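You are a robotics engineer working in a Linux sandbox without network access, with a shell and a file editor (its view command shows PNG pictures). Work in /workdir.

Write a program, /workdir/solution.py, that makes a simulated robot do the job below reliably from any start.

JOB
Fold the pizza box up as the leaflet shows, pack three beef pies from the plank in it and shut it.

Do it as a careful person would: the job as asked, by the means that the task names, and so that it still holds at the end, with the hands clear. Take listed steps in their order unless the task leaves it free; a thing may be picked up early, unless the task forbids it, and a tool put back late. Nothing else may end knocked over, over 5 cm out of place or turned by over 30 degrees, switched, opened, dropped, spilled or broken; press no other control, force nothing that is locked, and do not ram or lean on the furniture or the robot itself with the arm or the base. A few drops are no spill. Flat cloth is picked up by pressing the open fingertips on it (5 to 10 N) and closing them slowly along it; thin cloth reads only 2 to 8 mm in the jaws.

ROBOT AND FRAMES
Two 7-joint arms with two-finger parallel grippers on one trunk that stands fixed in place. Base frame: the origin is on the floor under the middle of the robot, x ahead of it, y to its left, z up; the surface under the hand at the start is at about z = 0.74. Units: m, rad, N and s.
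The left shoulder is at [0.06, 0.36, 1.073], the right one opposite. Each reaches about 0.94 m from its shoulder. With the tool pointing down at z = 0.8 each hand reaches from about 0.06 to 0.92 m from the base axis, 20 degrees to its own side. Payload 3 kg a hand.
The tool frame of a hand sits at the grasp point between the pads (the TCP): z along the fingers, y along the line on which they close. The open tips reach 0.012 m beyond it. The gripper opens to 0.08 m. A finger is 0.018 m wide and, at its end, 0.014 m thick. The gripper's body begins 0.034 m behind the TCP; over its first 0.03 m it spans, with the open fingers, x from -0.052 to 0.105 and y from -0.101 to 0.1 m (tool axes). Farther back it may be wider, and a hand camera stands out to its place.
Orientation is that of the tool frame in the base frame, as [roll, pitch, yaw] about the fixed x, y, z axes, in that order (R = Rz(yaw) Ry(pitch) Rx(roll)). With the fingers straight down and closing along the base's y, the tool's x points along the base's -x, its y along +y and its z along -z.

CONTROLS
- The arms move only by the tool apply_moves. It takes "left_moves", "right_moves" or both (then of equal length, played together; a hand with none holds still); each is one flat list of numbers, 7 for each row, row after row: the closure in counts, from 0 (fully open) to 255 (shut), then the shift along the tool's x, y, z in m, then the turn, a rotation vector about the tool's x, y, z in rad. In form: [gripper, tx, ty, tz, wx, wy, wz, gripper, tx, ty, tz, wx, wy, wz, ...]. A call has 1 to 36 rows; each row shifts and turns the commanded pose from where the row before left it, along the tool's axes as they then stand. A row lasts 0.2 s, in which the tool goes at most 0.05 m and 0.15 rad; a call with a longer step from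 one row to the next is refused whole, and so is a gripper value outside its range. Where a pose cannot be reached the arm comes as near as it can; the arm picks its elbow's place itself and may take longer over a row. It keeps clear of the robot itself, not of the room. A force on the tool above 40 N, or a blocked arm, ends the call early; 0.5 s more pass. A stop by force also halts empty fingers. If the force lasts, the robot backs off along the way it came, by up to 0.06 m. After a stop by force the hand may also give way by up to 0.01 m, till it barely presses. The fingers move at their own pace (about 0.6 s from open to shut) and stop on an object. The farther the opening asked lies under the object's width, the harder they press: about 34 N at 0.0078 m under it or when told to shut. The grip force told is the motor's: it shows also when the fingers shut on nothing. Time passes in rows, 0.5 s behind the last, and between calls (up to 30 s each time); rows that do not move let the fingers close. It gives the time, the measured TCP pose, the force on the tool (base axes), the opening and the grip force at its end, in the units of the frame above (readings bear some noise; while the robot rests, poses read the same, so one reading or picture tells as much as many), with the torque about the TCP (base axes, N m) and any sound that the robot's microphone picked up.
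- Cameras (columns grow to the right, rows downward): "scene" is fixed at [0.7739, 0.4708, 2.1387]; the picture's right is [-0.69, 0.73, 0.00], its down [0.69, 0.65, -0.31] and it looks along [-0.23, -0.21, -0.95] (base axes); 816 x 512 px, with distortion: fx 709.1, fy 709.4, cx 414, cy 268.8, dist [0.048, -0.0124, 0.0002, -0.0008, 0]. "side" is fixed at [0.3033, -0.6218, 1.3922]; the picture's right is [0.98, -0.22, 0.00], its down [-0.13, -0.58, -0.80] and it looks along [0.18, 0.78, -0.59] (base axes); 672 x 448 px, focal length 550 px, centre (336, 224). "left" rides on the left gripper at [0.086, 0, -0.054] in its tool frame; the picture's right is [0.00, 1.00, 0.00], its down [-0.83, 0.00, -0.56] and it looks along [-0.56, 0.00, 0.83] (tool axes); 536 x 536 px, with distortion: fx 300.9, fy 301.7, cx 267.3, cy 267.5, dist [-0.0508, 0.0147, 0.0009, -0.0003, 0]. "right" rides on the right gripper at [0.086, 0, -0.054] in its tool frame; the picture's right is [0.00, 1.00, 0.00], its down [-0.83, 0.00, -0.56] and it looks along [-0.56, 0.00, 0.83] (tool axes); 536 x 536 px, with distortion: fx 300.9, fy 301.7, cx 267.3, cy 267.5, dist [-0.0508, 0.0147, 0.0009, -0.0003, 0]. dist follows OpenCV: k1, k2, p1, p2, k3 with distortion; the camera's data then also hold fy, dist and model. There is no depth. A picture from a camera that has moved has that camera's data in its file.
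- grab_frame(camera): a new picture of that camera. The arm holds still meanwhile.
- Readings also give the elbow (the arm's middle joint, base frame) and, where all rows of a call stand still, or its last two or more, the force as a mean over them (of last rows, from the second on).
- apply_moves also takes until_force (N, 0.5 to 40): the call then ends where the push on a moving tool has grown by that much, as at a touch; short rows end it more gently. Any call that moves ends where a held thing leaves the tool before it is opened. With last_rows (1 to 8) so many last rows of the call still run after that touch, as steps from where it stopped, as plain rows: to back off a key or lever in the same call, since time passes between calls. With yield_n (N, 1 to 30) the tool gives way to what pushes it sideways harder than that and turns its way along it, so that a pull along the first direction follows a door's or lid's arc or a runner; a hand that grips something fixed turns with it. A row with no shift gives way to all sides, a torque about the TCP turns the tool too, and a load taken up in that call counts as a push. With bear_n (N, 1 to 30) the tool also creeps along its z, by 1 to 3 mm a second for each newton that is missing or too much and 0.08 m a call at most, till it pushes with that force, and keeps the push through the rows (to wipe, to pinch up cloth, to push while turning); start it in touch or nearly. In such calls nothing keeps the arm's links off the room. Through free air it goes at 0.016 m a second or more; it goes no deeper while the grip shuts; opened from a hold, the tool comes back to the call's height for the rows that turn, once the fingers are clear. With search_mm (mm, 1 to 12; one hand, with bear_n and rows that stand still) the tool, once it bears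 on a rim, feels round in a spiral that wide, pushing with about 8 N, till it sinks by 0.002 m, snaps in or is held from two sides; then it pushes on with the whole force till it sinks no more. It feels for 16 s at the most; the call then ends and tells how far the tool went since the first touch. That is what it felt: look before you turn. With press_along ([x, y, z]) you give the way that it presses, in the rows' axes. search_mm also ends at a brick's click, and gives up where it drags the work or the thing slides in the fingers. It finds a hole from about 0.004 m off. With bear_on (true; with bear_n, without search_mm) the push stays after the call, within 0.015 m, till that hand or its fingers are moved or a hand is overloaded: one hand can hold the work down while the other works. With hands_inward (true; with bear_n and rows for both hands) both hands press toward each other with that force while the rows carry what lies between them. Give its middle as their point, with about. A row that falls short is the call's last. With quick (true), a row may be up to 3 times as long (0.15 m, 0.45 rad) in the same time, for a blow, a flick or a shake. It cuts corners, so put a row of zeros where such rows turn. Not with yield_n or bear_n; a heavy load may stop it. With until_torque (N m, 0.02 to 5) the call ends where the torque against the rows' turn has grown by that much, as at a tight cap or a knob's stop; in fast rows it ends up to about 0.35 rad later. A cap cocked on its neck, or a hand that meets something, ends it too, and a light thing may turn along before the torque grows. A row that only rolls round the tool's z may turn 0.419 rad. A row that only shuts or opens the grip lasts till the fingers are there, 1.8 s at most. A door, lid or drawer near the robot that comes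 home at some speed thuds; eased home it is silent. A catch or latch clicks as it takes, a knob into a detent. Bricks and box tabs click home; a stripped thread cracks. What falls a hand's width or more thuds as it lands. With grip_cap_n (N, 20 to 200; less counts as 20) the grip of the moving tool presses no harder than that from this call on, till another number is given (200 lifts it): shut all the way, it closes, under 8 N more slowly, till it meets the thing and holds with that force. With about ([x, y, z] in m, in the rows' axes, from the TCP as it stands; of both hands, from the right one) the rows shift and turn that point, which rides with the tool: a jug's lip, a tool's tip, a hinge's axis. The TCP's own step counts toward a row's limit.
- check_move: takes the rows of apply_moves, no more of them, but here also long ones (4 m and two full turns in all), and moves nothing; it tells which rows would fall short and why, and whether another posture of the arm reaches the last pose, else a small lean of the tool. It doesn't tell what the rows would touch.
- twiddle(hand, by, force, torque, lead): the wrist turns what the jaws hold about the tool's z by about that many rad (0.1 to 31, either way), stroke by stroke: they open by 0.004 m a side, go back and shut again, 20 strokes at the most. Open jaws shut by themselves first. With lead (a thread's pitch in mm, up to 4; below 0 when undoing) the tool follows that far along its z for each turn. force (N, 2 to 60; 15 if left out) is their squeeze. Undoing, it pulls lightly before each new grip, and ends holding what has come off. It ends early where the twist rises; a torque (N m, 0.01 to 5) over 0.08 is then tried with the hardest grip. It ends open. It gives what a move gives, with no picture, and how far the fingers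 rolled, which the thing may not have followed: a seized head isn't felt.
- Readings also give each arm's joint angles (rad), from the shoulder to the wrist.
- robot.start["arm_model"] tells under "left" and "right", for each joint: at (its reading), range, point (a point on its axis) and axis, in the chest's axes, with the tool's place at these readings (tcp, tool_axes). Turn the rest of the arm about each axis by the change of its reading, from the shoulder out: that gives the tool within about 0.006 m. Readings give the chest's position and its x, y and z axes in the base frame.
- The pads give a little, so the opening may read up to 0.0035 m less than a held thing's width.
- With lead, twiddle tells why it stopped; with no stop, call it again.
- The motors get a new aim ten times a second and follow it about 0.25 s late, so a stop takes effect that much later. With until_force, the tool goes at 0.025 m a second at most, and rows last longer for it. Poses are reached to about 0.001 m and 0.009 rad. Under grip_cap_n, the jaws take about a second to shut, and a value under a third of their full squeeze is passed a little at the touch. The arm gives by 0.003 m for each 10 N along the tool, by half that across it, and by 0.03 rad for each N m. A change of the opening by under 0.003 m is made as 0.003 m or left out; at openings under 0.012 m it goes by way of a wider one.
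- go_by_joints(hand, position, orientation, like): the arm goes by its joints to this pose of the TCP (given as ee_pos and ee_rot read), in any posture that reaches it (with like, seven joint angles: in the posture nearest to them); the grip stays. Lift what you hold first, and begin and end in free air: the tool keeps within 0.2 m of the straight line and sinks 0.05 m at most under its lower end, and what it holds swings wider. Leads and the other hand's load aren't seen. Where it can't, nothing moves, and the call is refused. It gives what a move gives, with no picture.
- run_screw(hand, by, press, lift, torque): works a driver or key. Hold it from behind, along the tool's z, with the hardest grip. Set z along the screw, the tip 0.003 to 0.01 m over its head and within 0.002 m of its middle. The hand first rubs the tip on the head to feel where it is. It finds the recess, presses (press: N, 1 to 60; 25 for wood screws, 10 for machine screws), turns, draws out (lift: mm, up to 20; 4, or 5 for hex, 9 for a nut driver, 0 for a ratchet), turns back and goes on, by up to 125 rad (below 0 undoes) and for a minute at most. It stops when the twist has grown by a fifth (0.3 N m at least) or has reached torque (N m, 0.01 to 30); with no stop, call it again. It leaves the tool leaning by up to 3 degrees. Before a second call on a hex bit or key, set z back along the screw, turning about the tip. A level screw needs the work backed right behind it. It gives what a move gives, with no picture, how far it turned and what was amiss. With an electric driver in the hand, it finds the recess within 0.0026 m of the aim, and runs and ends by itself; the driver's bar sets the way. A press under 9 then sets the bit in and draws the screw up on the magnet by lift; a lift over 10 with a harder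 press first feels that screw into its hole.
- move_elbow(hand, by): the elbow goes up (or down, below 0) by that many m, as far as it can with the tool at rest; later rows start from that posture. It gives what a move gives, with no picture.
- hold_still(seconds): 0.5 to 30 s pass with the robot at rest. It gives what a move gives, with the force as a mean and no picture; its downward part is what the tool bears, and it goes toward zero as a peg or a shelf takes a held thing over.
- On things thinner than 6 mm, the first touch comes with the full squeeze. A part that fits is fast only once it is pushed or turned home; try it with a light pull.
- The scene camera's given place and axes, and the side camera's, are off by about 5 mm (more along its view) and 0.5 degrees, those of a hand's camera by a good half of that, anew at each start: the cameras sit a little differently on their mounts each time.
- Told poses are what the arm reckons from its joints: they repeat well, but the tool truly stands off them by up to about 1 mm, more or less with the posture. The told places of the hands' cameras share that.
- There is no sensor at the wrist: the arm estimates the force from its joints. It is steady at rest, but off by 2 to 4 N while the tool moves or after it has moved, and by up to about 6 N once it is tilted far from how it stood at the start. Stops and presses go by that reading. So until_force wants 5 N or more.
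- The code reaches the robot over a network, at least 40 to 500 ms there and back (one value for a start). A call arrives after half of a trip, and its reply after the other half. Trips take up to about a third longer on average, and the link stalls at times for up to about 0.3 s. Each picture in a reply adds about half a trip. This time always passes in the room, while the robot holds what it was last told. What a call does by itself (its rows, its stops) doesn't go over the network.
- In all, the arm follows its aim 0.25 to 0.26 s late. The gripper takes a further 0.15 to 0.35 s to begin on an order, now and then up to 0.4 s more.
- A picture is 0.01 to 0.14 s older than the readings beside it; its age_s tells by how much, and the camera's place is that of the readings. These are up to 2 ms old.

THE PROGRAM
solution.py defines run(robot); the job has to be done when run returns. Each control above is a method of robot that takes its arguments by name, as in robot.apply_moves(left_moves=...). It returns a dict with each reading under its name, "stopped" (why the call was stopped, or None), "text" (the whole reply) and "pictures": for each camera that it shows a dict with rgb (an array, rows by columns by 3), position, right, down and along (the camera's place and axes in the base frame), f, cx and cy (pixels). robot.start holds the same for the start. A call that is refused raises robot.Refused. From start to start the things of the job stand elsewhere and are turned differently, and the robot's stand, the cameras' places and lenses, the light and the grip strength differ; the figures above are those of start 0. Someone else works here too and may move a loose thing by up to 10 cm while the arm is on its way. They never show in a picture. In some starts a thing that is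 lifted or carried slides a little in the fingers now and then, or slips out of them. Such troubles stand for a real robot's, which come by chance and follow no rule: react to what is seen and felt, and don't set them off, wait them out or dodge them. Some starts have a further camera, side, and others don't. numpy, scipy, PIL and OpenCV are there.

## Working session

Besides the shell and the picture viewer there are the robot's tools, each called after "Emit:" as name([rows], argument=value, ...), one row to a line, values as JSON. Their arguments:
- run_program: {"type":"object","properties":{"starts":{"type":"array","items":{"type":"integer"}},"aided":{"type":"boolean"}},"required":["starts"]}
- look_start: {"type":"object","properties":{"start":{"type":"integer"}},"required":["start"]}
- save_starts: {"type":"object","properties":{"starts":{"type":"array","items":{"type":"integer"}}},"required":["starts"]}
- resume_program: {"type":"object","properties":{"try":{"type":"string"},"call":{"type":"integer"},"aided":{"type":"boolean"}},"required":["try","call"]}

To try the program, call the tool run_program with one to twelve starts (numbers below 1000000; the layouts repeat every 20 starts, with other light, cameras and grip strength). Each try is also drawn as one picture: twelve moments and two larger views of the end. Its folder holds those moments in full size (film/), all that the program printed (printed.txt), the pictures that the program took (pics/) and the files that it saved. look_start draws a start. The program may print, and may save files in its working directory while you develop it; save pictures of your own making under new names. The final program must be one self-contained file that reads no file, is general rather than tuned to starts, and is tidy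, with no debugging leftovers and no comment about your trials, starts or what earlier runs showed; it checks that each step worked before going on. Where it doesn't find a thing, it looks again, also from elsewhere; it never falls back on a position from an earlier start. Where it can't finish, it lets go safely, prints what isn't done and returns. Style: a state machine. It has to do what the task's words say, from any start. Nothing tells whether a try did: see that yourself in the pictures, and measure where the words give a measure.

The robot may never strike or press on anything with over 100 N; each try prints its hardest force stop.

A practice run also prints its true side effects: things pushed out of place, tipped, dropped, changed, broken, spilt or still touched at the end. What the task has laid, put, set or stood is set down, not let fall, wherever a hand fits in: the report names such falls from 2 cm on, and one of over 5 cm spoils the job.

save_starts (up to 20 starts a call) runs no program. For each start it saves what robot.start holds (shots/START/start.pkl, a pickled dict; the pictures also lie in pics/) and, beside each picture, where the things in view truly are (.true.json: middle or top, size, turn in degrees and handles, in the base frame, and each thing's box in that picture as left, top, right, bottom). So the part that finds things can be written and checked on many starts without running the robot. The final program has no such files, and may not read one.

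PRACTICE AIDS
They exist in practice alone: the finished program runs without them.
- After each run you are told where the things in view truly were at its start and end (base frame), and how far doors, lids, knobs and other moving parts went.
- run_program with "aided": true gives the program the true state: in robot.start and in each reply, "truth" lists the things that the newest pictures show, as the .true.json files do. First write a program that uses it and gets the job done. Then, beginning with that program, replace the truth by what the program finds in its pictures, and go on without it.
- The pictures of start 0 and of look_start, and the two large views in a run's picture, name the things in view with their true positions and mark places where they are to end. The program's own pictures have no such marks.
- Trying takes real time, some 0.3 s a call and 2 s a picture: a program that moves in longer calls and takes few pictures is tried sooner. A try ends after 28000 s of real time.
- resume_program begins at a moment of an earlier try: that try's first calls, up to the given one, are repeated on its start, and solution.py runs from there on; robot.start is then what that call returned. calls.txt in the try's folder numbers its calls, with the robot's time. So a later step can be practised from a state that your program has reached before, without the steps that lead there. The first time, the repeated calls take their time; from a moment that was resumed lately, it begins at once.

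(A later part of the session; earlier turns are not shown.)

```bash
cd /workdir; ls; ls src dev; wc -l src/*.py; cat src/e_fold.py
```

```text
__pycache__
dev
pics
runs
shots
solution.py
src
start0
summ.py
dev:
brief.sh
cam.py
ds.py
e1.py
e10.py
e11.py
e12.py
e13.py
e14.py
e15.py
e16.py
e17.py
e2.py
e3.py
e4.py
e5.py
e6.py
e7.py
e8.py
e9.py
ed.py
final_v1.py
final_v2.py
geo.py
ik.py
last.sh
lib0.py
lib1.py
lib2.py
lib3.py
lib4.py
maps.py
mk.sh
mk2.sh
mont.py
res.py
rp.py
rs.py
run.py
tr.sh
v0.py
v1.py
v2.py
v3.py
walls.py
x1.py
x2.py
x3.py
x4.py
x5.py
y1.py
y2.py
y3.py

src:
a_head.py
b_arms.py
c_model.py
d_eyes.py
e_fold.py
f_job.py
x_truth.py
   80 src/a_head.py
  191 src/b_arms.py
  135 src/c_model.py
  144 src/d_eyes.py
  528 src/e_fold.py
  364 src/f_job.py
  110 src/x_truth.py
 1552 total
class Crease:
    """A crease that lies on the table, with a flap of the given depth beyond it."""

    def __init__(self, hinge, outward, depth):
        self.hinge, self.outward, self.depth = vec(*hinge, 0), vec(*outward, 0), depth

    def tool(self, yaw, lean_out=0):
        return tool(yaw, lean_out * self.outward[:2])

    def finger(self, out, height, axes):
        """The waypoint that puts the fingers' lower edge, on the side that faces the crease, at this spot."""
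        edge = vec(-FINGER_HALF * np.sign((axes.T @ self.outward)[0]), 0, TIP)
        return self.hinge + out * self.outward + height * UP - axes @ edge, axes

    def push_spot(self, angle, lead, below_rim=11):
        """Where that edge pushes the flap when it stands at `angle`; `lead` is how far it aims into the card."""
        s, c, half = sin(angle), cos(angle), CARD / 2
        if angle < 90:
            drop = np.interp(angle, (20, 60), (8, below_rim))
            return self.depth * c + half * s - lead, max(2.0, half + self.depth * s - half * c - drop)
        reach = self.depth - below_rim
        return reach * c + (half - lead) * s, half + reach * s - (half - lead) * c


def lid_point(back, lid, along, off=0.0):
    """The point `along` the lid from its hinge and `off` its middle plane, inward, at these two crease angles."""
    def way(angle):
        return vec(0, -cos(angle), sin(angle))
    return vec(0, -WALL_HINGE, CARD / 2) + WALL_HEIGHT * way(back) + along * way(back + lid) + off * way(back + lid + 90)


def inner_wall_point(front, top, inner, along):
    """(v, z) of a point on the inner wall's outer face."""
    def way(angle):
        return vec(cos(angle), sin(angle))
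    heading = front + top + inner
    return (vec(WALL_HINGE, CARD / 2) + WALL_HEIGHT * way(front) + TOP_WIDTH * way(front + top)
            + along * way(heading) + CARD / 2 * way(heading - 90))


class Folder:
    """The hand movements that fold the card. Creases spring back by about half, so most are bent too far."""

    SKIM = 0.8          # height of a fingertip that is to catch the edge of flat card
    WALL_BEND = 136     # from so far over, a side wall springs back to nearly upright

    def __init__(self, arms):
        self.arms = arms

    def slide(self, goal):
        """Cage two opposite corners of the flat card between the fingertips and slide it to `goal`."""
        arms, here = self.arms, self.arms.frame
        side, yaw = (1, 53) if here.heading > -12 else (-1, 127)
        corner = Crease((-70.5 * side, -FLAP_HINGE - FLAP_DEPTH), (-0.6 * side, -0.8), 0)

        def cage(clear, height, frame=here):
            poses = {'left': (vec(side * (97.5 + 0.7 * clear), 166.5 + 0.7 * clear, TIP + height), tool(0), 0),
                     'right': corner.finger(clear - 13, height, corner.tool(yaw, -14)) + (36,)}
            return {hand: (here.from_base(frame.to_base(place)), here.axes.T @ frame.axes @ axes, opening)
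                    for hand, (place, axes, opening) in poses.items()}

        def through(*poses):
            return {hand: [pose[hand] for pose in poses] for hand in HANDS}

        arms.fly(through(cage(10, 100), cage(10, 9), cage(10, 4), cage(10, 4)))
        arms.move(through(cage(10, 0.5), cage(10, 0.5)), step=1)
        if max(arms.give(hand)[2] for hand in HANDS) > 1.8:
            raise Trouble('a finger came down on the card')
        arms.move(through(cage(10, 1.6), cage(4, 1.6), cage(0, 1.6)))
        travel = max(np.linalg.norm(cage(0, 0, goal)[hand][0] - cage(0, 0)[hand][0]) for hand in HANDS)
        try:
            for share in np.r_[np.arange(12, travel, 36) / travel, 1]:
                arms.trust_heights()
                frame = Frame(*(here.origin + share * (goal.origin - here.origin))[:2],
                              here.heading + share * (goal.heading - here.heading))
                arms.move(cage(0, 1.6, frame), step=6)
        finally:
            free = {hand: arms.aimed(hand)[0] + cage(10, 0.5, frame)[hand][0] - cage(0, 0, frame)[hand][0] for hand in HANDS}
            arms.fly({hand: [(place,), (place,), (place + 8 * UP,), (place + 50 * UP,)] for hand, place in free.items()})
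        arms.frame = goal

    def buckle(self, creases, squeeze, top):
        """Squeeze the flat card between both hands and lift its edges, so that both flaps start to fold."""
        arms = self.arms
        depth = next(iter(creases.values())).depth

        def finger(hand, out, height):      # leaning in puts the working edge lowest; later it would only crowd the wrists
            return creases[hand].finger(out, height, creases[hand].tool(0, np.interp(height, (6, 20), (-3, 0))))

        def through(spots):
            return {hand: [finger(hand, out, height + level[hand]) for out, height in spots(hand)] for hand in creases}

        def up_when_pushed(hand):
            return creases[hand].outward[0]

        level = arms.feel_table({hand: finger(hand, depth + 5, 0) + (40,) for hand in creases})
        arms.move(through(lambda hand: [(depth + 5, self.SKIM + 0.4)] * 2 + [
            (depth - inward, self.SKIM + rise - up_when_pushed(hand) * offset)
            for inward, rise, offset in ((-1, 0, 0), (1, 0, 0), (3, 0.2, 0.5), (4, 1.5, 1), (5, 3, 1))]))
        give = {hand: arms.give(hand) for hand in creases}
        out = {hand: give[hand] @ crease.outward for hand, crease in creases.items()}
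        mean_out = np.mean(list(out.values()))
        if not 2.5 < mean_out < 9.5:
            raise Trouble('the fingers did not meet both edges of the card')

        def arc(hand):
            for angle, share in ((5, .75), (7, .9), (10, 1), (10, 1), (13, 1), (13, 1), (17, 1), (21, .95),
                                 (21, .95), (26, .85), (33, .75), (top, .65)):
                scale = share * squeeze / mean_out
                radius = depth - 5 + out[hand] * (1 - scale)
                yield radius * cos(angle), self.SKIM + radius * sin(angle) - scale * give[hand][2]
            yield from ((depth * cos(top), depth * sin(top)), (depth * cos(25) + 3, depth * sin(25)), (depth + 8, 12))

        arms.move(through(arc))

    def lift_edge(self, hand, crease, yaw, top, bite=6.0):
        """Start a fold with one hand: press the finger against the card's edge and lift it by friction."""
        arms, depth, axes = self.arms, crease.depth, crease.tool(yaw, -4)

        def through(spots):
            return {hand: [crease.finger(out, height + level[hand], axes) for out, height in spots]}

        level = arms.feel_table({hand: crease.finger(depth + 5, 0, axes) + (20,)})
        arms.move(through([(depth + 5, self.SKIM + 0.4)] * 2 + [
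            (depth - inward, self.SKIM + rise) for inward, rise in ((-1, 0), (1, 0), (3, 0), (bite - 1, .5), (bite, 2.5))]))
        radius = depth - bite
        arms.move(through([(radius * cos(a), self.SKIM + radius * sin(a)) for a in np.linspace(7, top, 9)]
                          + [(depth * cos(top), depth * sin(top)),
                             (depth * cos(top - 15) + 3, depth * sin(top - 15)), (depth + 7, 13)]))

    def pinch_up(self, crease):
        """Start a fold to one side: one finger bears on the card, the other closes on its edge and is tipped up."""
        arms, sag = self.arms, 2.0      # by which the load on one finger turns the hand back

        def span(angle, width, squeeze=5, clear=1, height=-10):
            edge = crease.depth * sin(angle) + 1
            tilt = np.degrees(np.arcsin((edge - CARD) / (width + FINGER_THICK)))
            out = crease.depth * cos(angle) + angle / 12 + clear        # the flap lags a little
            middle = vec(out, edge + height) - width / 2 * vec(cos(tilt), sin(tilt))
            place = crease.hinge + middle[0] * crease.outward + middle[1] * UP - crease.tool(90, -tilt) @ (0, 0, TIP)
            return place, crease.tool(90, -tilt - sag), width - squeeze

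        arms.fly({'left': (vec(0, crease.hinge[1] + 260, 170), tool(-45)), 'right': span(0, 80, 0, 5, 120)})
        arms.fly({'right': [span(0, 80, 0, 5, height) for height in (10, 4)]})
        arms.move({'right': [span(0, 80, 0, 5)] * 2}, step=2.5)
        if abs(arms.give('right')[2] - 9.5) > 3:
            raise Trouble('the fingertips did not come down astride the crease')
        sag = np.degrees((arms.aimed('right')[1] - arms.frame.axes.T @ arms.measured('right')[1])[:, 2] @ crease.outward)
        arms.move({'right': [span(0, 76, 0)] * 2 + [span(0, 75)] * 4
                   + [span(angle, 75 - 3 * (angle // 10)) for angle in range(2, 59, 2)]})
        arms.move({'right': [span(angle, 60, 5, clear, height) for angle, clear, height in (
            (58, 1, -4), (58, 1, -1), (54, 2, 1), (46, 4, 2), (38, 6, 3), (30, 8, 4))]})
        arms.grip('right', 80)
        arms.rise('right')

    @staticmethod
    def bend_way(crease, start, top, lead, axes_at, count=None):
        angles = np.linspace(start, top, count or int((top - start) / 8) + 2)
        return [crease.finger(*crease.push_spot(a, np.interp(a, (start, start + 14), (min(1, lead), lead))), axes_at(a))
                for a in angles]

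    @staticmethod
    def release_way(crease, top, axes_at):
        rest = 0.6 * top - 4
        angles = np.arange(top, rest - 25, -15)
        way = [crease.finger(*crease.push_spot(a, -3), axes_at(a)) for a in angles]
        return way + [(way[-1][0] + 6 * crease.outward,)]

    @staticmethod
    def over_wall(crease, angle):
        """The hand leans out as a side wall goes over, which keeps the wrists apart."""
        return crease.tool(0, np.interp(angle, (80, 125), (0, 25 if crease.outward[0] > 0 else 16)))

    def fold_sides(self, angle):
        """Bend both side walls far over at once; pushing at the same height, the hands back each other."""
        arms, top, sign = self.arms, self.WALL_BEND, {'left': 1, 'right': -1}
        creases = {hand: Crease((s * SIDE_HINGE, 0), (s, 0), SIDE_DEPTH) for hand, s in sign.items()}
        leans = {hand: partial(self.over_wall, crease) for hand, crease in creases.items()}
        stands = {hand: angle[SIDE[s] + ' side'] for hand, s in sign.items()}
        self.line_up(sign, 0)
        if min(stands.values()) < FLAT:
            self.buckle(creases, 11.7, 40)
            stands = dict.fromkeys(HANDS, 14)
        midway = max(55, max(stands.values()) + 25)
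        arms.fly({hand: crease.finger(SIDE_DEPTH + 7, crease.push_spot(stands[hand], 0)[1], tool(0)) + (40,)
                  for hand, crease in creases.items()})
        arms.move({hand: self.bend_way(crease, stands[hand], midway, 3, leans[hand], 7) for hand, crease in creases.items()})
        if sum(arms.give(hand) @ crease.outward for hand, crease in creases.items()) < 1.5:
            raise Trouble('a wall has not come up')
        arms.move({hand: [crease.finger(*crease.push_spot(a, 3), leans[hand](a))
                          for a in np.linspace(midway, top, int((top - midway) / 6) + 2)[1:]]
                   for hand, crease in creases.items()})
        arms.wait(7)
        arms.fly({hand: self.release_way(crease, top, leans[hand]) for hand, crease in creases.items()})
        self.fall_out()

    def fold_side(self, side, start):
        """Bend one side wall far over, while the other hand backs the card at the foot of the wall that stands."""
        arms, top, (hand, backer) = self.arms, self.WALL_BEND, HANDS[::side]
        crease, other = (Crease((s * SIDE_HINGE, 0), (s, 0), SIDE_DEPTH) for s in (side, -side))
        lean = partial(self.over_wall, crease)

        def foot(out):
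            return other.finger(out, 9, other.tool(0, 12)) + (40,)

        self.line_up({'left': 1, 'right': -1}, 0)
        arms.fly({hand: crease.finger(SIDE_DEPTH + 7, crease.push_spot(start, 0)[1], tool(0)) + (40,), backer: foot(45)})
        arms.move({backer: foot(-1)}, step=8)
        arms.move({hand: self.bend_way(crease, start, top, 3, lean)}, step=6)
        arms.wait(7)
        arms.fly({hand: self.release_way(crease, top, lean), backer: [foot(-1), foot(3), foot(8), foot(30)]})
        self.fall_out()

    def line_up(self, sign, v, height=120):
        """Bring one hand behind the other, each over its side of the card."""
        self.arms.fly({hand: [(vec(side * out, v + shift * (1 if hand == 'left' else -1), z), tool(0))
                              for out, shift, z in ((90, 130, height + 40), (140, 70, height + 20), (150, 20, height))]
                       for hand, side in sign.items()})

    def in_line(self):
        left, right = (self.arms.aimed(hand)[0] for hand in HANDS)
        return abs(left[1] - right[1]) < 160 < abs(left[0] - right[0])

    def fall_out(self, height=110):
        """Draw the hands back from the card, lift them and bring them side by side again."""
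        places = {hand: self.arms.aimed(hand)[0] for hand in HANDS}
        ways = {}
        for hand, (u, v, z) in places.items():
            u = 152 * np.sign(2 * u - sum(place[0] for place in places.values()))
            aside, top = (1 if hand == 'left' else -1), max(height, z + 15)
            ways[hand] = [(vec(u, v, z + 15), tool(0)), (vec(u, v, top),), (vec(u * 0.92, v + 70 * aside, top + 20),),
                          (vec(u * 0.5, min(v + 130 * aside, 150), top + 30),)]
        self.arms.fly(ways)
        self.arms.lift_elbows()

    def fold_ears(self, end, sides):
        """Sweep the ears at one end inward, far over, while the other hand holds the card down at the other end.

        The finger rises with the ear, which hangs on a leaning wall; held low, the ear would snag on the floor.
        """
        arms, top = self.arms, 160
        hand, holder = ('left', 'right') if end > 0 else ('right', 'left')
        arms.fly({hand: (vec(0, end * 190, 140), tool(0), 0), holder: (vec(0, -end * 175, 140), tool(end * 90), 80)})
        arms.press(holder, 0, -end * 175, tool(end * 90), 80, 9)
        for side in sides:
            axes = tool(0, (6 * side, 0))
            hinge = vec(side * 93, end * EAR_HINGE, 16) - axes @ (0, 0, TIP)

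            def spot(angle, clear=0):
                along = vec(-side * sin(angle), end * cos(angle), 0)
                normal = vec(side * cos(angle), end * sin(angle), 0)
                radius = np.interp(angle, (0, 20, 45, 70, 90, 115, 150), (56, 58, 54, 48, 46, 46, 44))
                beside = CARD / 2 + 9 * abs(normal[0]) + 16 * abs(normal[1]) + clear
                return hinge + radius * along + beside * normal + 8 * sin(angle) * UP

            arms.fly({hand: [(vec(*spot(0, 16)[:2], 90), axes), (spot(0, 16),)]})
            arms.move({hand: [(spot(a),) for a in np.linspace(0, top, 16)]})
            arms.wait(4)
            arms.fly({hand: [(spot(a),) for a in np.linspace(top, 70, 6)] + [(vec(*spot(70)[:2], 90),)]})
        arms.fly({hand: (vec(0, end * 190, 120), tool(0))})
        arms.rise(holder)

    def raise_front(self, angle):
        """Curl the front panels up, from their free edge inward."""
        arms = self.arms
        arms.fly({'left': (vec(0, 210, 140), tool(-90), 20), 'right': (vec(0, -90, 140), tool(0), 20)})
        arms.press('right', 0, -72, tool(0, (8, 0)), 20, 9)
        wall = Crease((0, WALL_HINGE), (0, 1), 86)
        inner = Crease((0, WALL_HINGE + WALL_HEIGHT + TOP_WIDTH), (0, 1), INNER_DEPTH)
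        axes, start = wall.tool(-90, -4), angle['front'] + angle['top'] + angle['inner']
        if start < 9:
            self.lift_edge('left', Crease((0, 147), (0, 1), 49), -90, 50, bite=5.5)

        def spot(angle):
            return wall.finger(wall.depth * cos(angle), CARD / 2 + wall.depth * sin(angle) - 13, axes)

        arms.fly({'left': [wall.finger(106, 15, axes), wall.finger(102.5, 2.5, axes)]})
        arms.move({'left': self.bend_way(inner, np.clip(start, 12, 30), 55, 3, lambda a: axes)
                   + [spot(a) for a in np.arange(34, 101, 6)]})
        arms.wait(3)
        arms.fly({'left': [spot(a) for a in np.arange(90, 40, -12)] + [(vec(0, 190, 120),)]})
        arms.rise('right')

    def roll_front(self, angle):
        """Roll the inner wall over the front ears, and end with the fingers astride the double wall.

        A fingertip runs over the narrow top strip, for both its creases have to bend alike. The right hand
        bears on the back ears meanwhile: that holds the box and sets the side walls upright.
        """
        arms = self.arms

        def on_ears(height, opening):
            return vec(0, -EAR_HINGE, height + TIP), tool(90), opening

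        def leading(v, height):
            return vec(0, v + FINGER_THICK + 11.5, height + TIP), tool(0), 23

        def trailing(v, height, lean, opening):
            axes = tool(0, (0, lean))
            return vec(0, v, height) - axes @ (0, opening / 2, TIP), axes, opening

        arms.fly({'left': (vec(0, 215, 140), tool(0), 23), 'right': on_ears(125, 80)})
        arms.fly({'right': [on_ears(100, 80), on_ears(54, 80)]})
        arms.move({'right': [on_ears(*spot) for spot in ((47, 80), (44, 74), (41, 68), (38, 62), (34, 62), (31, 62))
                             for _ in range(3)]})
        if arms.give('right')[2] < 4:
            raise Trouble('the holding hand did not come down on the back ears')
        now = vec(angle['front'], angle['top'], angle['inner'])
        if now[1] + now[2] < 72:
            way = [inner_wall_point(*(now + k * vec(90 - now[0], 12, 12)), 12) for k in np.linspace(0, 1, 6)]
            arms.fly({'left': [leading(way[0][0] + 30, 110), leading(way[0][0] + 22, way[0][1] - 3)]})
            arms.move({'left': [leading(*spot) for spot in way]}, step=6)
            arms.move({'left': [leading(*spot) for spot in ((80, 59), (76, 56), (72, 52), (65, 51), (70, 51), (70, 51))]}, step=2)
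            arms.move({'left': [leading(*spot) for spot in ((70, 42), (68, 36), (66, 30), (62, 20), (61, 9))]}, step=3)
        else:       # rolled before and sprung back: the outer finger sets the wall upright, the inner one presses it in
            clear = WALL_HINGE + WALL_HEIGHT * cos(now[0]) + 12
            arms.fly({'left': [trailing(clear, 100, 27, 64), trailing(clear, 33, 27, 64)]})
            arms.move({'left': [trailing(*spot) for spot in (
                (98, 37, 27, 64), (98, 37, 27, 52), (98, 37, 27, 42), (98, 37, 27, 34), (98, 37, 27, 32), (98, 35, 18, 30),
                (98, 32, 9, 28), (98, 28, 0, 26), (98, 20, 0, 24), (98, 9, 0, 23))]}, step=4, swing=3)
        self.set_top_strip()
        arms.rise('right')

    def set_top_strip(self):
        """Bear on the double wall with the palm, the fingers loose: under a lasting load the top strip creeps level."""
        arms = self.arms
        arms.move({'left': [(vec(0, 86.5, height + TIP), tool(0), 23) for height in (9, 9, 1)]}, step=4)
        for height in (-2, -4, -5.5):
            if arms.force('left') < 25:
                arms.move({'left': (vec(0, 86.5, height + TIP),)}, step=1)
        arms.wait(12)
        arms.move({'left': (vec(0, 86.5, 13 + TIP),)}, step=8)

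    def straddle_front(self):
        self.arms.fly({'left': [(vec(0, EAR_HINGE, 120), tool(0), 60), (vec(0, EAR_HINGE - 5, 30),)]})

    def seat_tabs(self, count):
        """Pinch the double wall lightly and press it down with the palm until so many tabs have clicked home."""
        arms, goal = self.arms, self.arms.clicks + count

        def astride(height, opening, lean=0):
            axes = tool(0, (0, lean))
            return vec(0, EAR_HINGE, height) - axes @ (0, 0, TIP), axes, opening

        for again in range(3):
            if arms.clicks >= goal:
                break
            if again:
                arms.move({'left': [astride(13, 8), astride(13, 23), astride(13, 23)]})
                self.set_top_strip()
            # The tabs drag on the floor; rocking the hand lifts the inner wall past it.
            arms.move({'left': [astride(13, 22, -5)] * 2 + [astride(13, 8, -5)] * 5
                       + [astride(13, 8, lean) for lean in (-2, 1, 4, 4, 2, 0, 0)]})
            for height in (3, -1, -5.5):
                if arms.clicks < goal and arms.width('left') < 13:
                    arms.move({'left': [astride(height, 8)] * 3}, step=5)
            for _ in range(2):
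                if arms.clicks < goal and arms.width('left') < 13:
                    arms.wait(3)

    def leave_front(self):
        """Open wide before lifting the hand, or the wall would wedge between the fingers and come along."""
        arms = self.arms
        u, v, z = arms.aimed('left')[0]
        arms.move({'left': [(vec(u, v, max(z, 14 + TIP)), None, opening) for opening in (None, 30, 30, 70, 70, 70)]})
        arms.fly({'left': (vec(u, v, 120),)})

    def drag_tray(self, goal):
        """Take the tray by its double wall and slide it to `goal`."""
        arms = self.arms
        arms.fly({'left': [(vec(0, EAR_HINGE, 120), tool(0), 34), (vec(0, EAR_HINGE, 70),)]})
        arms.move({'left': (vec(0, EAR_HINGE, 36),)}, step=8)
        arms.grip('left', 4)
        if not 6 < arms.width('left') < 13:
            raise Trouble('the front wall is not between the fingers')
        arms.frame = goal
        try:
            arms.move({'left': (vec(0, EAR_HINGE, 36), tool(0))}, step=8, swing=1.5)
        finally:
            arms.grip('left', 34)
        arms.rise('left', 120)

    def hold_lid(self):
        self.arms.fly({'left': (vec(0, -120, 150), tool(-90), 80), 'right': (vec(0, -380, 140), tool(90), 20)})
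        self.arms.press('left', 0, -180, tool(-90, (0, 6)), 80, 9)

    def start_wings(self):
        sign, v = {'left': -1, 'right': 1}, -245
        self.line_up(sign, v)
        self.buckle({hand: Crease((s * WING_HINGE, v), (s, 0), WING_DEPTH) for hand, s in sign.items()}, 13.7, 45)
        self.fall_out()

    def fold_wings(self, stands):
        """Fold the wings just upright: their spring against the side walls is what keeps the lid shut.

        One finger's pad pushes, while the other finger stays clear over the lid. The wing's edge clings to the pad,
        so the pad rises with it.
        """
        arms, top = self.arms, 94
        self.hold_lid()
        for side, start in stands.items():
            axes = tool(90, (4 * side, -18))

            def pad(angle, lead, above=0):
                drop = np.interp(angle, (45, 80), (min(8, WING_DEPTH * sin(start) - 5), 9))
                out = WING_DEPTH * cos(angle) + CARD / 2 * sin(angle) - lead
                edge = vec(side * (WING_HINGE + out), -292, WING_DEPTH * sin(angle) - drop + above)
                return edge - axes @ (0, -side * 40, TIP), axes, 80

            arms.fly({'right': [pad(start, -9, 55), pad(start, -9)]})
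            arms.move({'right': [pad(start, -3), pad(start, 1)] + [pad(a, 3) for a in np.linspace(start + 2, top, 16)]})
            arms.fly({'right': [pad(a, -4) for a in np.linspace(top, 35, 5)] + [pad(25, -9, 50)]})
        arms.fly({'right': (vec(0, -380, 120), tool(90))})
        arms.rise('left', 140)

    def fold_flap(self, start):
        """Bend the flap right over, so that it rests a little past upright and slips in behind the front wall."""
        arms, top = self.arms, 168
        crease = Crease((0, -FLAP_HINGE), (0, -1), FLAP_DEPTH)
        self.hold_lid()
        if start < 10:
            self.lift_edge('right', crease, 90, 48)
            start = 16
        axes = crease.tool(90, 6)
        out, height = crease.push_spot(start, 1)
        arms.fly({'right': [crease.finger(FLAP_DEPTH + 6, height + 1, axes), crease.finger(out + 3, height, axes)]})
        arms.move({'right': self.bend_way(crease, start, top, 3, lambda a: axes)})
        arms.wait(6)
        arms.fly({'right': self.release_way(crease, top, lambda a: axes)})
        arms.rise('right', 120)
        arms.rise('left', 140)

    def hold_tray(self):
        """Bear on the tray near its front, with the wrist well clear of where the lid will swing."""
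        axes = tool(-90, (0, 11))
        self.arms.fly({'left': [(vec(0, 46, 150), tool(-90), 80), (vec(0, 46, 90), axes)]})
        self.arms.lift_elbows(15)
        self.arms.press('left', 0, 46, axes, 80, 6, hover=80)

    def start_lid(self, flap):
        """Take the lid by its flap and lift it until it no longer falls back flat."""
        arms, top = self.arms, 52

        def pinch(angle, flex=0.0):
            heading = angle + min(flap, 100) - flex
            return lid_point(angle, 0, LID_LENGTH) + 24 * vec(0, -cos(heading), sin(heading)), tool(0, (0, heading - 90))

        arms.fly({'right': (vec(0, -322, 120), tool(0), 36)})
        self.hold_tray()
        arms.fly({'right': [(pinch(0)[0] + (0, 5, 45), pinch(0)[1]), pinch(0)]})
        arms.grip('right', 0)
        if not 1 < arms.width('right') < 6:
            raise Trouble('the flap is not between the fingers')
        arms.move({'right': [pinch(a, min(a / 2, 8)) for a in np.linspace(3, top, 13)]})
        arms.wait(3)
        arms.move({'right': [pinch(a, 8 * (a - 24) / (top - 24)) for a in np.linspace(top, 24, 6)]})
        arms.grip('right', 36)
        place, axes = arms.aimed('right')
        arms.fly({'right': [(place - 45 * axes[:, 2],), (vec(0, -320, 190), tool(0))]})
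        arms.rise('left', 140)

    def raise_lid(self, start):
        """Push the lid up from behind until the back wall stands."""
        arms, lean, top = self.arms, 20, 92
        axes = tool(90, (0, -lean))

        def behind(angle, clear=0.0):
            inset = np.interp(angle, (10, 45), (11, 22))
            on_face = angle < 90 - lean
            bend = np.interp(angle, (20, 40), (0, 8)) + max(0, angle - 90)
            touch = lid_point(min(angle, 90), bend, LID_LENGTH - (0 if on_face else inset), -CARD / 2)
            return touch - (0, clear, 0) - axes @ (-FINGER_HALF, 0, TIP - (inset if on_face else 0)), axes, 0

        first = behind(start - 1, 14)[0]
        arms.fly({'right': (vec(0, first[1] - 30, first[2] + 110), axes, 0)})
        self.hold_tray()
        arms.fly({'right': [(first + (0, -20, 0),), (first,)]})
        arms.move({'right': [behind(a) for a in np.linspace(start, top, 20)]})
        arms.wait(6)
        arms.fly({'right': [behind(a, 4) for a in np.linspace(top, 40, 7)]})
        arms.fly({'right': [(arms.aimed('right')[0] + (0, -50, 20),), (vec(0, -340, 270), tool(30))]})
        arms.rise('left', 140)

    def shut_lid(self, angle):
        """Hold both wings in with one corner of a fingertip each, and swing the lid down between the side walls.

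        Only its friction on the table holds the tray. So the lid goes up slowly and on a low arc, which bears on the
        tray; once the lid is over, the tray is drawn forward, and its drag sets the back wall upright.
        """
        arms, along, off, end = self.arms, 150, 24, 166
        sign = {'left': -1, 'right': 1}
        back, start = angle['back'], angle['back'] + angle['lid']
        wings = {hand: min(85, angle[SIDE[s] + ' wing']) for hand, s in sign.items()}
        held = {hand: 83 - 0.4 * min(25, wing - min(wings.values())) for hand, wing in wings.items()}
        first = min(start, 80)      # lower down, a wing may lie outside its wall

        def beside(hand, out, slope, wing=90, above=0.0):
            side, axes = sign[hand], tool(15 * sign[hand], (14 * sign[hand], 0))
            corner = axes @ (side * FINGER_HALF, FINGER_THICK, TIP)
            wall = np.interp(slope, (40, 55, 65, 78, 90, 105, 125), (34, 45, 50, 56, 62, 73, 90))
            wall = back if slope == start else max(wall, min(back, slope))
            drag = np.interp(slope, (95, 135, end), (0, 44, 50)) * (slope != start)
            point = lid_point(wall, slope - wall, along, off - WING_DEPTH * (1 - sin(wing)))
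            return point + (side * out, drag, above) - corner, axes, 0

        def rim(wing):
            return WING_HINGE + CARD / 2 + WING_DEPTH * cos(wing)

        self.line_up(sign, *beside('left', 0, start, above=60)[0][1:])
        arms.fly({hand: [beside(hand, 138, start, above=60), beside(hand, rim(wing) + 8, start, wing)]
                  for hand, wing in wings.items()})
        arms.move({hand: [beside(hand, rim(w) - 3 - 3 * k / 8, start, w) for k, w in enumerate(np.linspace(wing, 90, 9))]
                   + [beside(hand, held[hand], start)] for hand, wing in wings.items()})
        if sum(arms.give(hand)[0] * side for hand, side in sign.items()) < 1.5:
            raise Trouble('the fingers do not hold both wings')
        for slopes, step in ((np.linspace(first, 100, 18), 3), (np.linspace(100, end, 19), 8)):
            arms.move({hand: [beside(hand, held[hand], slope) for slope in slopes[1:]] for hand in HANDS}, step=step)
        arms.move({hand: [beside(hand, out, end) for out in (86, 90, 96, 104)] for hand in HANDS})
        self.fall_out(130)

    def press_lid(self):
        arms = self.arms
        arms.fly({'left': [(vec(0, 60, 170), tool(0), 40), (vec(0, 60, 115),)]})
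        arms.move({'left': (vec(0, 60, 59.5),)}, step=4)
        arms.wait(4)
        arms.rise('left', 150)
```

```bash
cd /workdir; cat src/f_job.py
```

```text
def both(name, angle):
    return {f'{side} {name}': angle for side in SIDE.values()}


class Job:
    """The state machine. Every state acts, then looks; what is seen decides which state comes next."""

    STEPS = {'find': 'finding the box', 'place': 'sliding the card within reach',
             'lift_side': 'lifting a side wall', 'sides': 'folding the side walls',
             'back_ears': 'folding the back ears', 'front_ears': 'folding the front ears',
             'front': 'raising the front wall', 'roll': 'rolling the front wall over', 'tabs': 'seating the tabs',
             'drag': 'sliding the tray back within reach', 'start_wings': 'lifting the wings',
             'lift_wing': 'lifting a wing', 'wings': 'folding the wings', 'flap': 'folding the flap',
             'lid_off_table': 'lifting the lid',
             'lid_up': 'raising the back wall', 'find_pies': 'finding the pies', 'pack': 'packing the pies',
             'shut': 'shutting the lid', 'press': 'pressing the lid home'}
    TRIES = {'find': 8, 'find_pies': 10, 'pack': 10}
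    SPRUNG_BACK = {'front': 53, 'top': 52, 'inner': 56}
    USUAL = {'sides': both('side', 78), 'back_ears': both('back ear', 91), 'front_ears': both('front ear', 91),
             'front': {'front': 37, 'top': 3, 'inner': 34}, 'roll': SPRUNG_BACK, 'tabs': SPRUNG_BACK,
             'start_wings': both('wing', 15), 'wings': both('wing', 44),
             'flap': {'flap': 102}, 'lid_off_table': {'back': 12, 'lid': -2},
             'lid_up': {'back': 34, 'lid': 7}, 'shut': {'back': 90, 'lid': 75, **both('wing', 87)},
             'press': {'lid': 89}}      # the angles at which a step tends to leave the creases that it works on
    LOCKED = {'front': 89.6, 'top': 80.5, 'inner': 99, **both('side', 88.7), **both('front ear', 89.6)}
    SURVEYS = ((480, 40), (600, 120), (440, -120), (600, -120))
    PIE_SURVEYS = ((90, 360, 260, 0), (150, 380, 300, 50), (-20, 220, 260, 0), (230, 250, 260, 0))
    SLOTS = ((0, -28), (-42, 30), (42, 30), (-48, -34), (48, -34))     # the last two serve if a pie lies astray

    def __init__(self, robot):
        self.arms, self.eyes = Arms(robot), Eyes(robot)
        self.folder = Folder(self.arms)
        self.mishaps = Trouble, robot.Refused
        self.tries = dict.fromkeys(self.STEPS, 0)
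        self.box = Box(np.zeros(len(COORDINATES)))
        self.usual = {}
        self.calibrated = False
        self.work_x = None
        self.clicks_before_roll = None
        self.pies = []

    def run(self):
        state = 'find'
        while state != 'done':
            if self.tries[state] >= self.TRIES.get(state, 5):
                print(f'Not finished: {self.STEPS[state]} did not succeed, and the steps after it are not done.')
                return
            self.tries[state] += 1
            self.usual = self.USUAL.get(state, self.usual)
            self.attempt(state, getattr(self, state))
            state = self.next_state() if self.calibrated and self.attempt(state, self.look) else 'find'
        print('The box is folded, packed and shut.')

    def attempt(self, state, action):
        try:
            action()
            return True
        except self.mishaps as mishap:
            print(f'While {self.STEPS[state]}: {mishap}')
            self.let_go()
            return False

    def let_go(self):
        arms = self.arms
        away = [self.folder.fall_out] if self.folder.in_line() else [
            partial(arms.rise, hand, 150) for hand in sorted(HANDS, key=lambda hand: -arms.place(hand)[2])]
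        for step in [arms.back_out] + away:
            try:
                step()
            except self.mishaps as mishap:
                print(f'While letting go: {mishap}')

    def next_state(self):
        angle = self.box.angle

        def all_over(least, ending):
            return all(value >= least for name, value in angle.items() if name.endswith(ending))

        if self.loose_tabs():
            if angle['front'] > 82 and self.clicks_before_roll is not None:
                return 'tabs'
            if max(angle['far side'], angle['near side']) < 10 and not self.in_place(12, 3):
                return 'place'
            if not all_over(60 if all_over(40, 'back ear') else 68, 'side'):
                return 'lift_side' if len(self.lower_than(FLAT, 'side')) == 1 else 'sides'
            if not all_over(80, 'back ear'):
                return 'back_ears'
            if not all_over(80, 'front ear'):
                return 'front_ears'
            return 'front' if angle['front'] < 28 else 'roll'
        if angle['lid'] > 65 and angle['back'] > 80 and all_over(70, 'wing'):
            return 'done' if angle['lid'] > 88 else 'press'
        if angle['back'] + angle['lid'] < 75 and self.tries['drag'] < 3 and not self.in_place(40, 10):
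            return 'drag'
        if angle['back'] + angle['lid'] < 5.5:
            if not all_over(35, 'wing'):
                return ('wings', 'lift_wing', 'start_wings')[len(self.lower_than(FLAT, 'wing'))]
            return 'flap' if angle['flap'] < 92 else 'lid_off_table'
        if angle['back'] < 26:
            return 'lid_up'
        return 'shut' if len(self.packed()) >= 3 else 'pack' if self.loose_pies() else 'find_pies'

    def view(self, left, right):
        """Pictures from both hands, each at (u, v, height, yaw), tipped so that its camera looks well down."""
        arms, ways = self.arms, {}
        for hand, (u, v, height, yaw) in zip(HANDS, (left, right)):
            here = arms.aimed(hand)[0]
            lifted = vec(*here[:2], max(here[2], height - 50 if here[1] < 260 else 110))     # far left, the elbow must stay in
            ways[hand] = [(lifted,), ((lifted + (u, v, height)) / 2, tool((arms.yaw(hand) + yaw) / 2)),
                          (vec(u, v, height), tool(yaw, (20 * cos(yaw), 20 * sin(yaw))), 80)]
        try:
            arms.fly(ways)
        except OutOfReach:
            pass        # a picture from nearly there serves as well
        arms.lift_elbows()
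        return [self.eyes.picture(hand) for hand in HANDS]

    def take_box(self, box):
        self.box, self.arms.frame = box, box.frame

    def look(self):
        """Bring what is known of the box and the pies up to date; if the box has shifted, look again from over it."""
        for _ in range(3):
            z = 270 if max(self.box.angle['back'], self.usual.get('back', 0)) > 25 else 200
            views = self.view((70, 20, z, -85), (70, -280, z, -60)) + self.view((0, 70, z, -10), (0, -220, z, 10))
            box = self.eyes.track(self.box, views, self.usual, {} if self.loose_tabs() else self.LOCKED)
            if box is None:
                raise Trouble('the box is not to be seen')
            shift = np.abs((box.state - self.box.state)[:3] * (1, 1, 4)).max()
            self.take_box(box)
            if shift < 25:
                break
        self.usual = {}
        for hand in HANDS:
            self.arms.untwist(hand)
        if box.angle['back'] + box.angle['lid'] < 75:
            self.pies = self.eyes.pies(views[::2], self.pies)

    def find(self):
        """Search from high up, each time from somewhere else; the first views of the card also gauge the cameras."""
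        self.arms.frame = Frame(*self.SURVEYS[(self.tries['find'] - 1) // 2 % len(self.SURVEYS)], 0)
        views = self.view((50, 160, 280, -10), (50, -160, 280, 10))
        box = self.eyes.search(self.box.having(self.usual), views) or self.eyes.search(self.box, views)
        if box is None:
            raise Trouble('the box is not in view')
        self.take_box(box)
        if not self.calibrated:
            for left, right in (((20, 60, 200, -10), (20, -230, 200, 10)), ((20, 40, 190, -90), (20, -300, 190, -60)),
                                ((40, 120, 180, 50), (20, -220, 190, 90))):
                views += self.view(left, right)
            self.take_box(self.eyes.calibrate(self.box, views))
            self.calibrated = True
            self.pies = self.eyes.pies(views, [])

    def work_place(self):
        """Square to the robot, as near as the table allows, and clear of the pies' plank."""
        x = self.work_x or 435
        y = min([-20] + [pie[1] - 300 for pie in self.pies if abs(pie[0] - x) < 150])
        return Frame(x, max(y, -50), 0)

    def in_place(self, shift, twist):
        here, goal = self.box.frame, self.work_place()
        return self.work_x and np.abs(here.origin - goal.origin).max() < shift and abs(here.heading) < twist

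    def table_reaches(self, x):
        """Feel with a fingertip, beside the card, whether the table's top reaches to x."""
        arms = self.arms
        spots = [vec(x, y, TABLE_Z) for y in (0, 50, -50, 100, -100, 150, -150, -200, -250, -300)]
        free = [spot for spot, (u, v, _) in zip(spots, self.box.frame.from_base(spots)) if abs(u) > 165 or not -390 < v < 225]
        if not free:
            return True
        arms.frame = Frame(x, free[0][1], 0)
        hand, other, away = ('left', 'right', -300) if free[0][1] >= 0 else ('right', 'left', 300)
        try:
            arms.fly({hand: (vec(0, 0, 120), tool(0), 0), other: (vec(130, away, 200), tool(0))})
            arms.fly({hand: [(vec(0, 0, TIP + 10),), (vec(0, 0, TIP + 4),)]})
            arms.move({hand: [(vec(0, 0, TIP - 4),)] * 2}, step=1)
            found = arms.give(hand)[2] > 2
            arms.rise(hand, 60)
        finally:
            arms.frame = self.box.frame
        return found

    def place(self):
        """Slide the flat card to where both arms can work on it."""
        if self.work_x is None:
            found_x = self.box.frame.origin[0]
            self.work_x = next((x for x in np.arange(np.clip(found_x + 20, 405, 435), 560, 30)
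                                if x > found_x - 45 or self.table_reaches(x - 115)), 560)
            self.look()
        self.bring_to_work_place(self.folder.slide)

    def drag(self):
        self.bring_to_work_place(self.folder.drag_tray)

    def bring_to_work_place(self, bring):
        goal = self.work_place()
        bring(goal)
        self.take_box(self.box.having({'x': goal.origin[0], 'y': goal.origin[1], 'heading': goal.heading}))

    def lower_than(self, limit, name):
        """The angles of those of a pair of flaps that stand lower than the limit, by side."""
        return {s: angle for s in SIDE for angle in [self.box.angle[f'{SIDE[s]} {name}']] if angle < limit}

    def lift_one(self, name, hinge, depth, v):
        side, = self.lower_than(FLAT, name)
        self.usual = {f'{SIDE[side]} {name}': 21}
        self.folder.pinch_up(Crease((side * hinge, v), (side, 0), depth))

    def lift_side(self):
        self.lift_one('side', SIDE_HINGE, SIDE_DEPTH, 0)

    def sides(self):
        low = self.lower_than(68, 'side')
        if len(low) == 1:
            self.folder.fold_side(*low.popitem())
        else:
            self.folder.fold_sides(self.box.angle)

    def ears(self, end):
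        self.folder.fold_ears(end, self.lower_than(80, f'{END[end]} ear'))

    def back_ears(self):
        self.ears(-1)

    def front_ears(self):
        self.ears(1)

    def front(self):
        self.folder.raise_front(self.box.angle)

    def roll(self):
        self.clicks_before_roll = self.arms.clicks
        self.lock_front(partial(self.folder.roll_front, self.box.angle))

    def tabs(self):
        self.lock_front(self.folder.straddle_front)

    def lock_front(self, get_astride):
        try:
            get_astride()
            self.folder.seat_tabs(self.loose_tabs())
        finally:
            self.folder.leave_front()

    def loose_tabs(self):
        return 2 if self.clicks_before_roll is None else max(0, 2 - (self.arms.clicks - self.clicks_before_roll))

    def start_wings(self):
        self.folder.start_wings()

    def lift_wing(self):
        self.lift_one('wing', WING_HINGE, WING_DEPTH, -250)

    def wings(self):
        self.folder.fold_wings(self.lower_than(35, 'wing'))

    def flap(self):
        self.folder.fold_flap(self.box.angle['flap'])

    def lid_off_table(self):
        self.folder.start_lid(self.box.angle['flap'])

    def lid_up(self):
        self.folder.raise_lid(self.box.angle['back'] + self.box.angle['lid'])

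    def packed(self):
        return [pie for pie in map(self.box.frame.from_base, self.pies) if np.abs(pie[:2]).max() < 75]

    def loose_pies(self):
        return [pie for pie in map(self.box.frame.from_base, self.pies) if np.abs(pie[:2]).max() > 110]

    def find_pies(self):
        spot = self.PIE_SURVEYS[(self.tries['find_pies'] - 1) % len(self.PIE_SURVEYS)]
        self.pies = self.eyes.pies(self.view(spot, (20, -230, 280, 10))[:1], self.pies)

    def yaw_for(self, pie):
        """A yaw at which the fingers clear the box and the other pies; far left, the hand's thin side faces the wall."""
        others = [other for other in self.loose_pies() if np.linalg.norm(other - pie) > 30]

        def room(yaw):
            tips = [pie[:2] + side * 45 * tool(yaw)[:2, 1] for side in (1, -1)]
            return min([16] + [np.abs(tip).max() - 100 for tip in tips]
                       + [np.linalg.norm(tip - other[:2]) - PIE_RADIUS for tip in tips for other in others])

        best = np.interp(self.box.frame.to_base(pie)[1], (330, 430), (0, 90)) - self.box.frame.heading
        return max((best + change for change in (0, -20, 20, -40, -60, -90)), key=room)

    def hover_over_pie(self):
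        """Bring the open fingers down to just over the nearest loose pie, following it if it is moved meanwhile."""
        arms, pie, missed = self.arms, min(self.loose_pies(), key=lambda p: p[1]), []

        def lies_at(places, margin):
            return any(np.linalg.norm((place - pie)[:2]) < margin for place in places)

        for _ in range(6):
            above = vec(*pie[:2], 130), tool(self.yaw_for(pie))
            if arms.place('left')[2] < 120:
                arms.rise('left', 130)
            arms.swing('left', *above)
            arms.fly({'left': above + (76,), 'right': (vec(0, -290, 280),)})
            self.pies = self.eyes.pies([self.eyes.picture('left')], self.pies)
            if not self.loose_pies():
                break
            pie = min(self.loose_pies(), key=lambda p: np.linalg.norm(p - pie))
            if lies_at([above[0]], 20):
                arms.fly({'left': [(vec(*pie[:2], 90),), (pie + 36 * UP,)]})
                close_up = map(self.box.frame.from_base, self.eyes.pies([self.eyes.picture('left')], []))
                if lies_at(close_up, 12) or lies_at(missed, 6):
                    return pie
                missed.append(pie)      # from so near, a sheen can hide the crust's colour
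        raise Trouble('the pie is no longer there')

    def holds_pie(self):
        """The light grip hardly stands out from the reading's noise, so a low reading is taken again."""
        for _ in range(5):
            if self.arms.grip_force('left') > 0.35:
                return True
            self.arms.wait(0.5)
        return False

    def carry(self, pie, slot):
        """Carry the pie low, so that a slip does it no harm; tells whether it has stayed between the fingers."""
        arms = self.arms
        gate = slot + (pie[:2] - slot) * min(1, 185 / np.linalg.norm(pie[:2] - slot))
        try:
            for leg in ([(pie + 14 * UP,), (vec(*pie[:2], 65),)], [(vec(*gate, 65), tool(0))],
                        [(vec(*gate, 80),), (vec(*slot, 80),)], [(vec(*slot, 48),)]):
                arms.fly({'left': leg}, step=30)
                if not self.holds_pie():
                    return False
        except Trouble:
            arms.fly({'left': [(vec(*arms.aimed('left')[0][:2], 80),), (vec(*gate, 80),), (vec(*gate, 32),)]}, step=25)
            raise
        arms.move({'left': [(vec(*slot, 30),), (vec(*slot, 25),), (vec(*slot, CARD + 18),)]}, step=10)
        return True

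    def pack(self):
        arms = self.arms
        slot = vec(*max(self.SLOTS, key=lambda slot: min([58] + [np.linalg.norm(p[:2] - slot) for p in self.packed()])))
        pie = self.hover_over_pie()
        arms.move({'left': (pie + 4 * UP,)}, step=8)
        if arms.give('left')[2] > 2.5:
            raise Trouble('a finger came down on the pie')
        arms.grip('left', 50.5)     # any tighter, and the pie would keep a dent
        arms.wait(2)
        try:
            arrived = self.carry(pie, slot)
        finally:
            arms.grip('left', 64)
        arms.rise('left', 120)
        if not arrived:
            raise Trouble('the pie is not between the fingers')
        self.pies = [p for p in self.pies if np.linalg.norm(p - self.box.frame.to_base(pie)) > 40]

    def shut(self):
        self.folder.shut_lid(self.box.angle)

    def press(self):
        self.folder.press_lid()


def run(robot):
    Job(robot).run()
```

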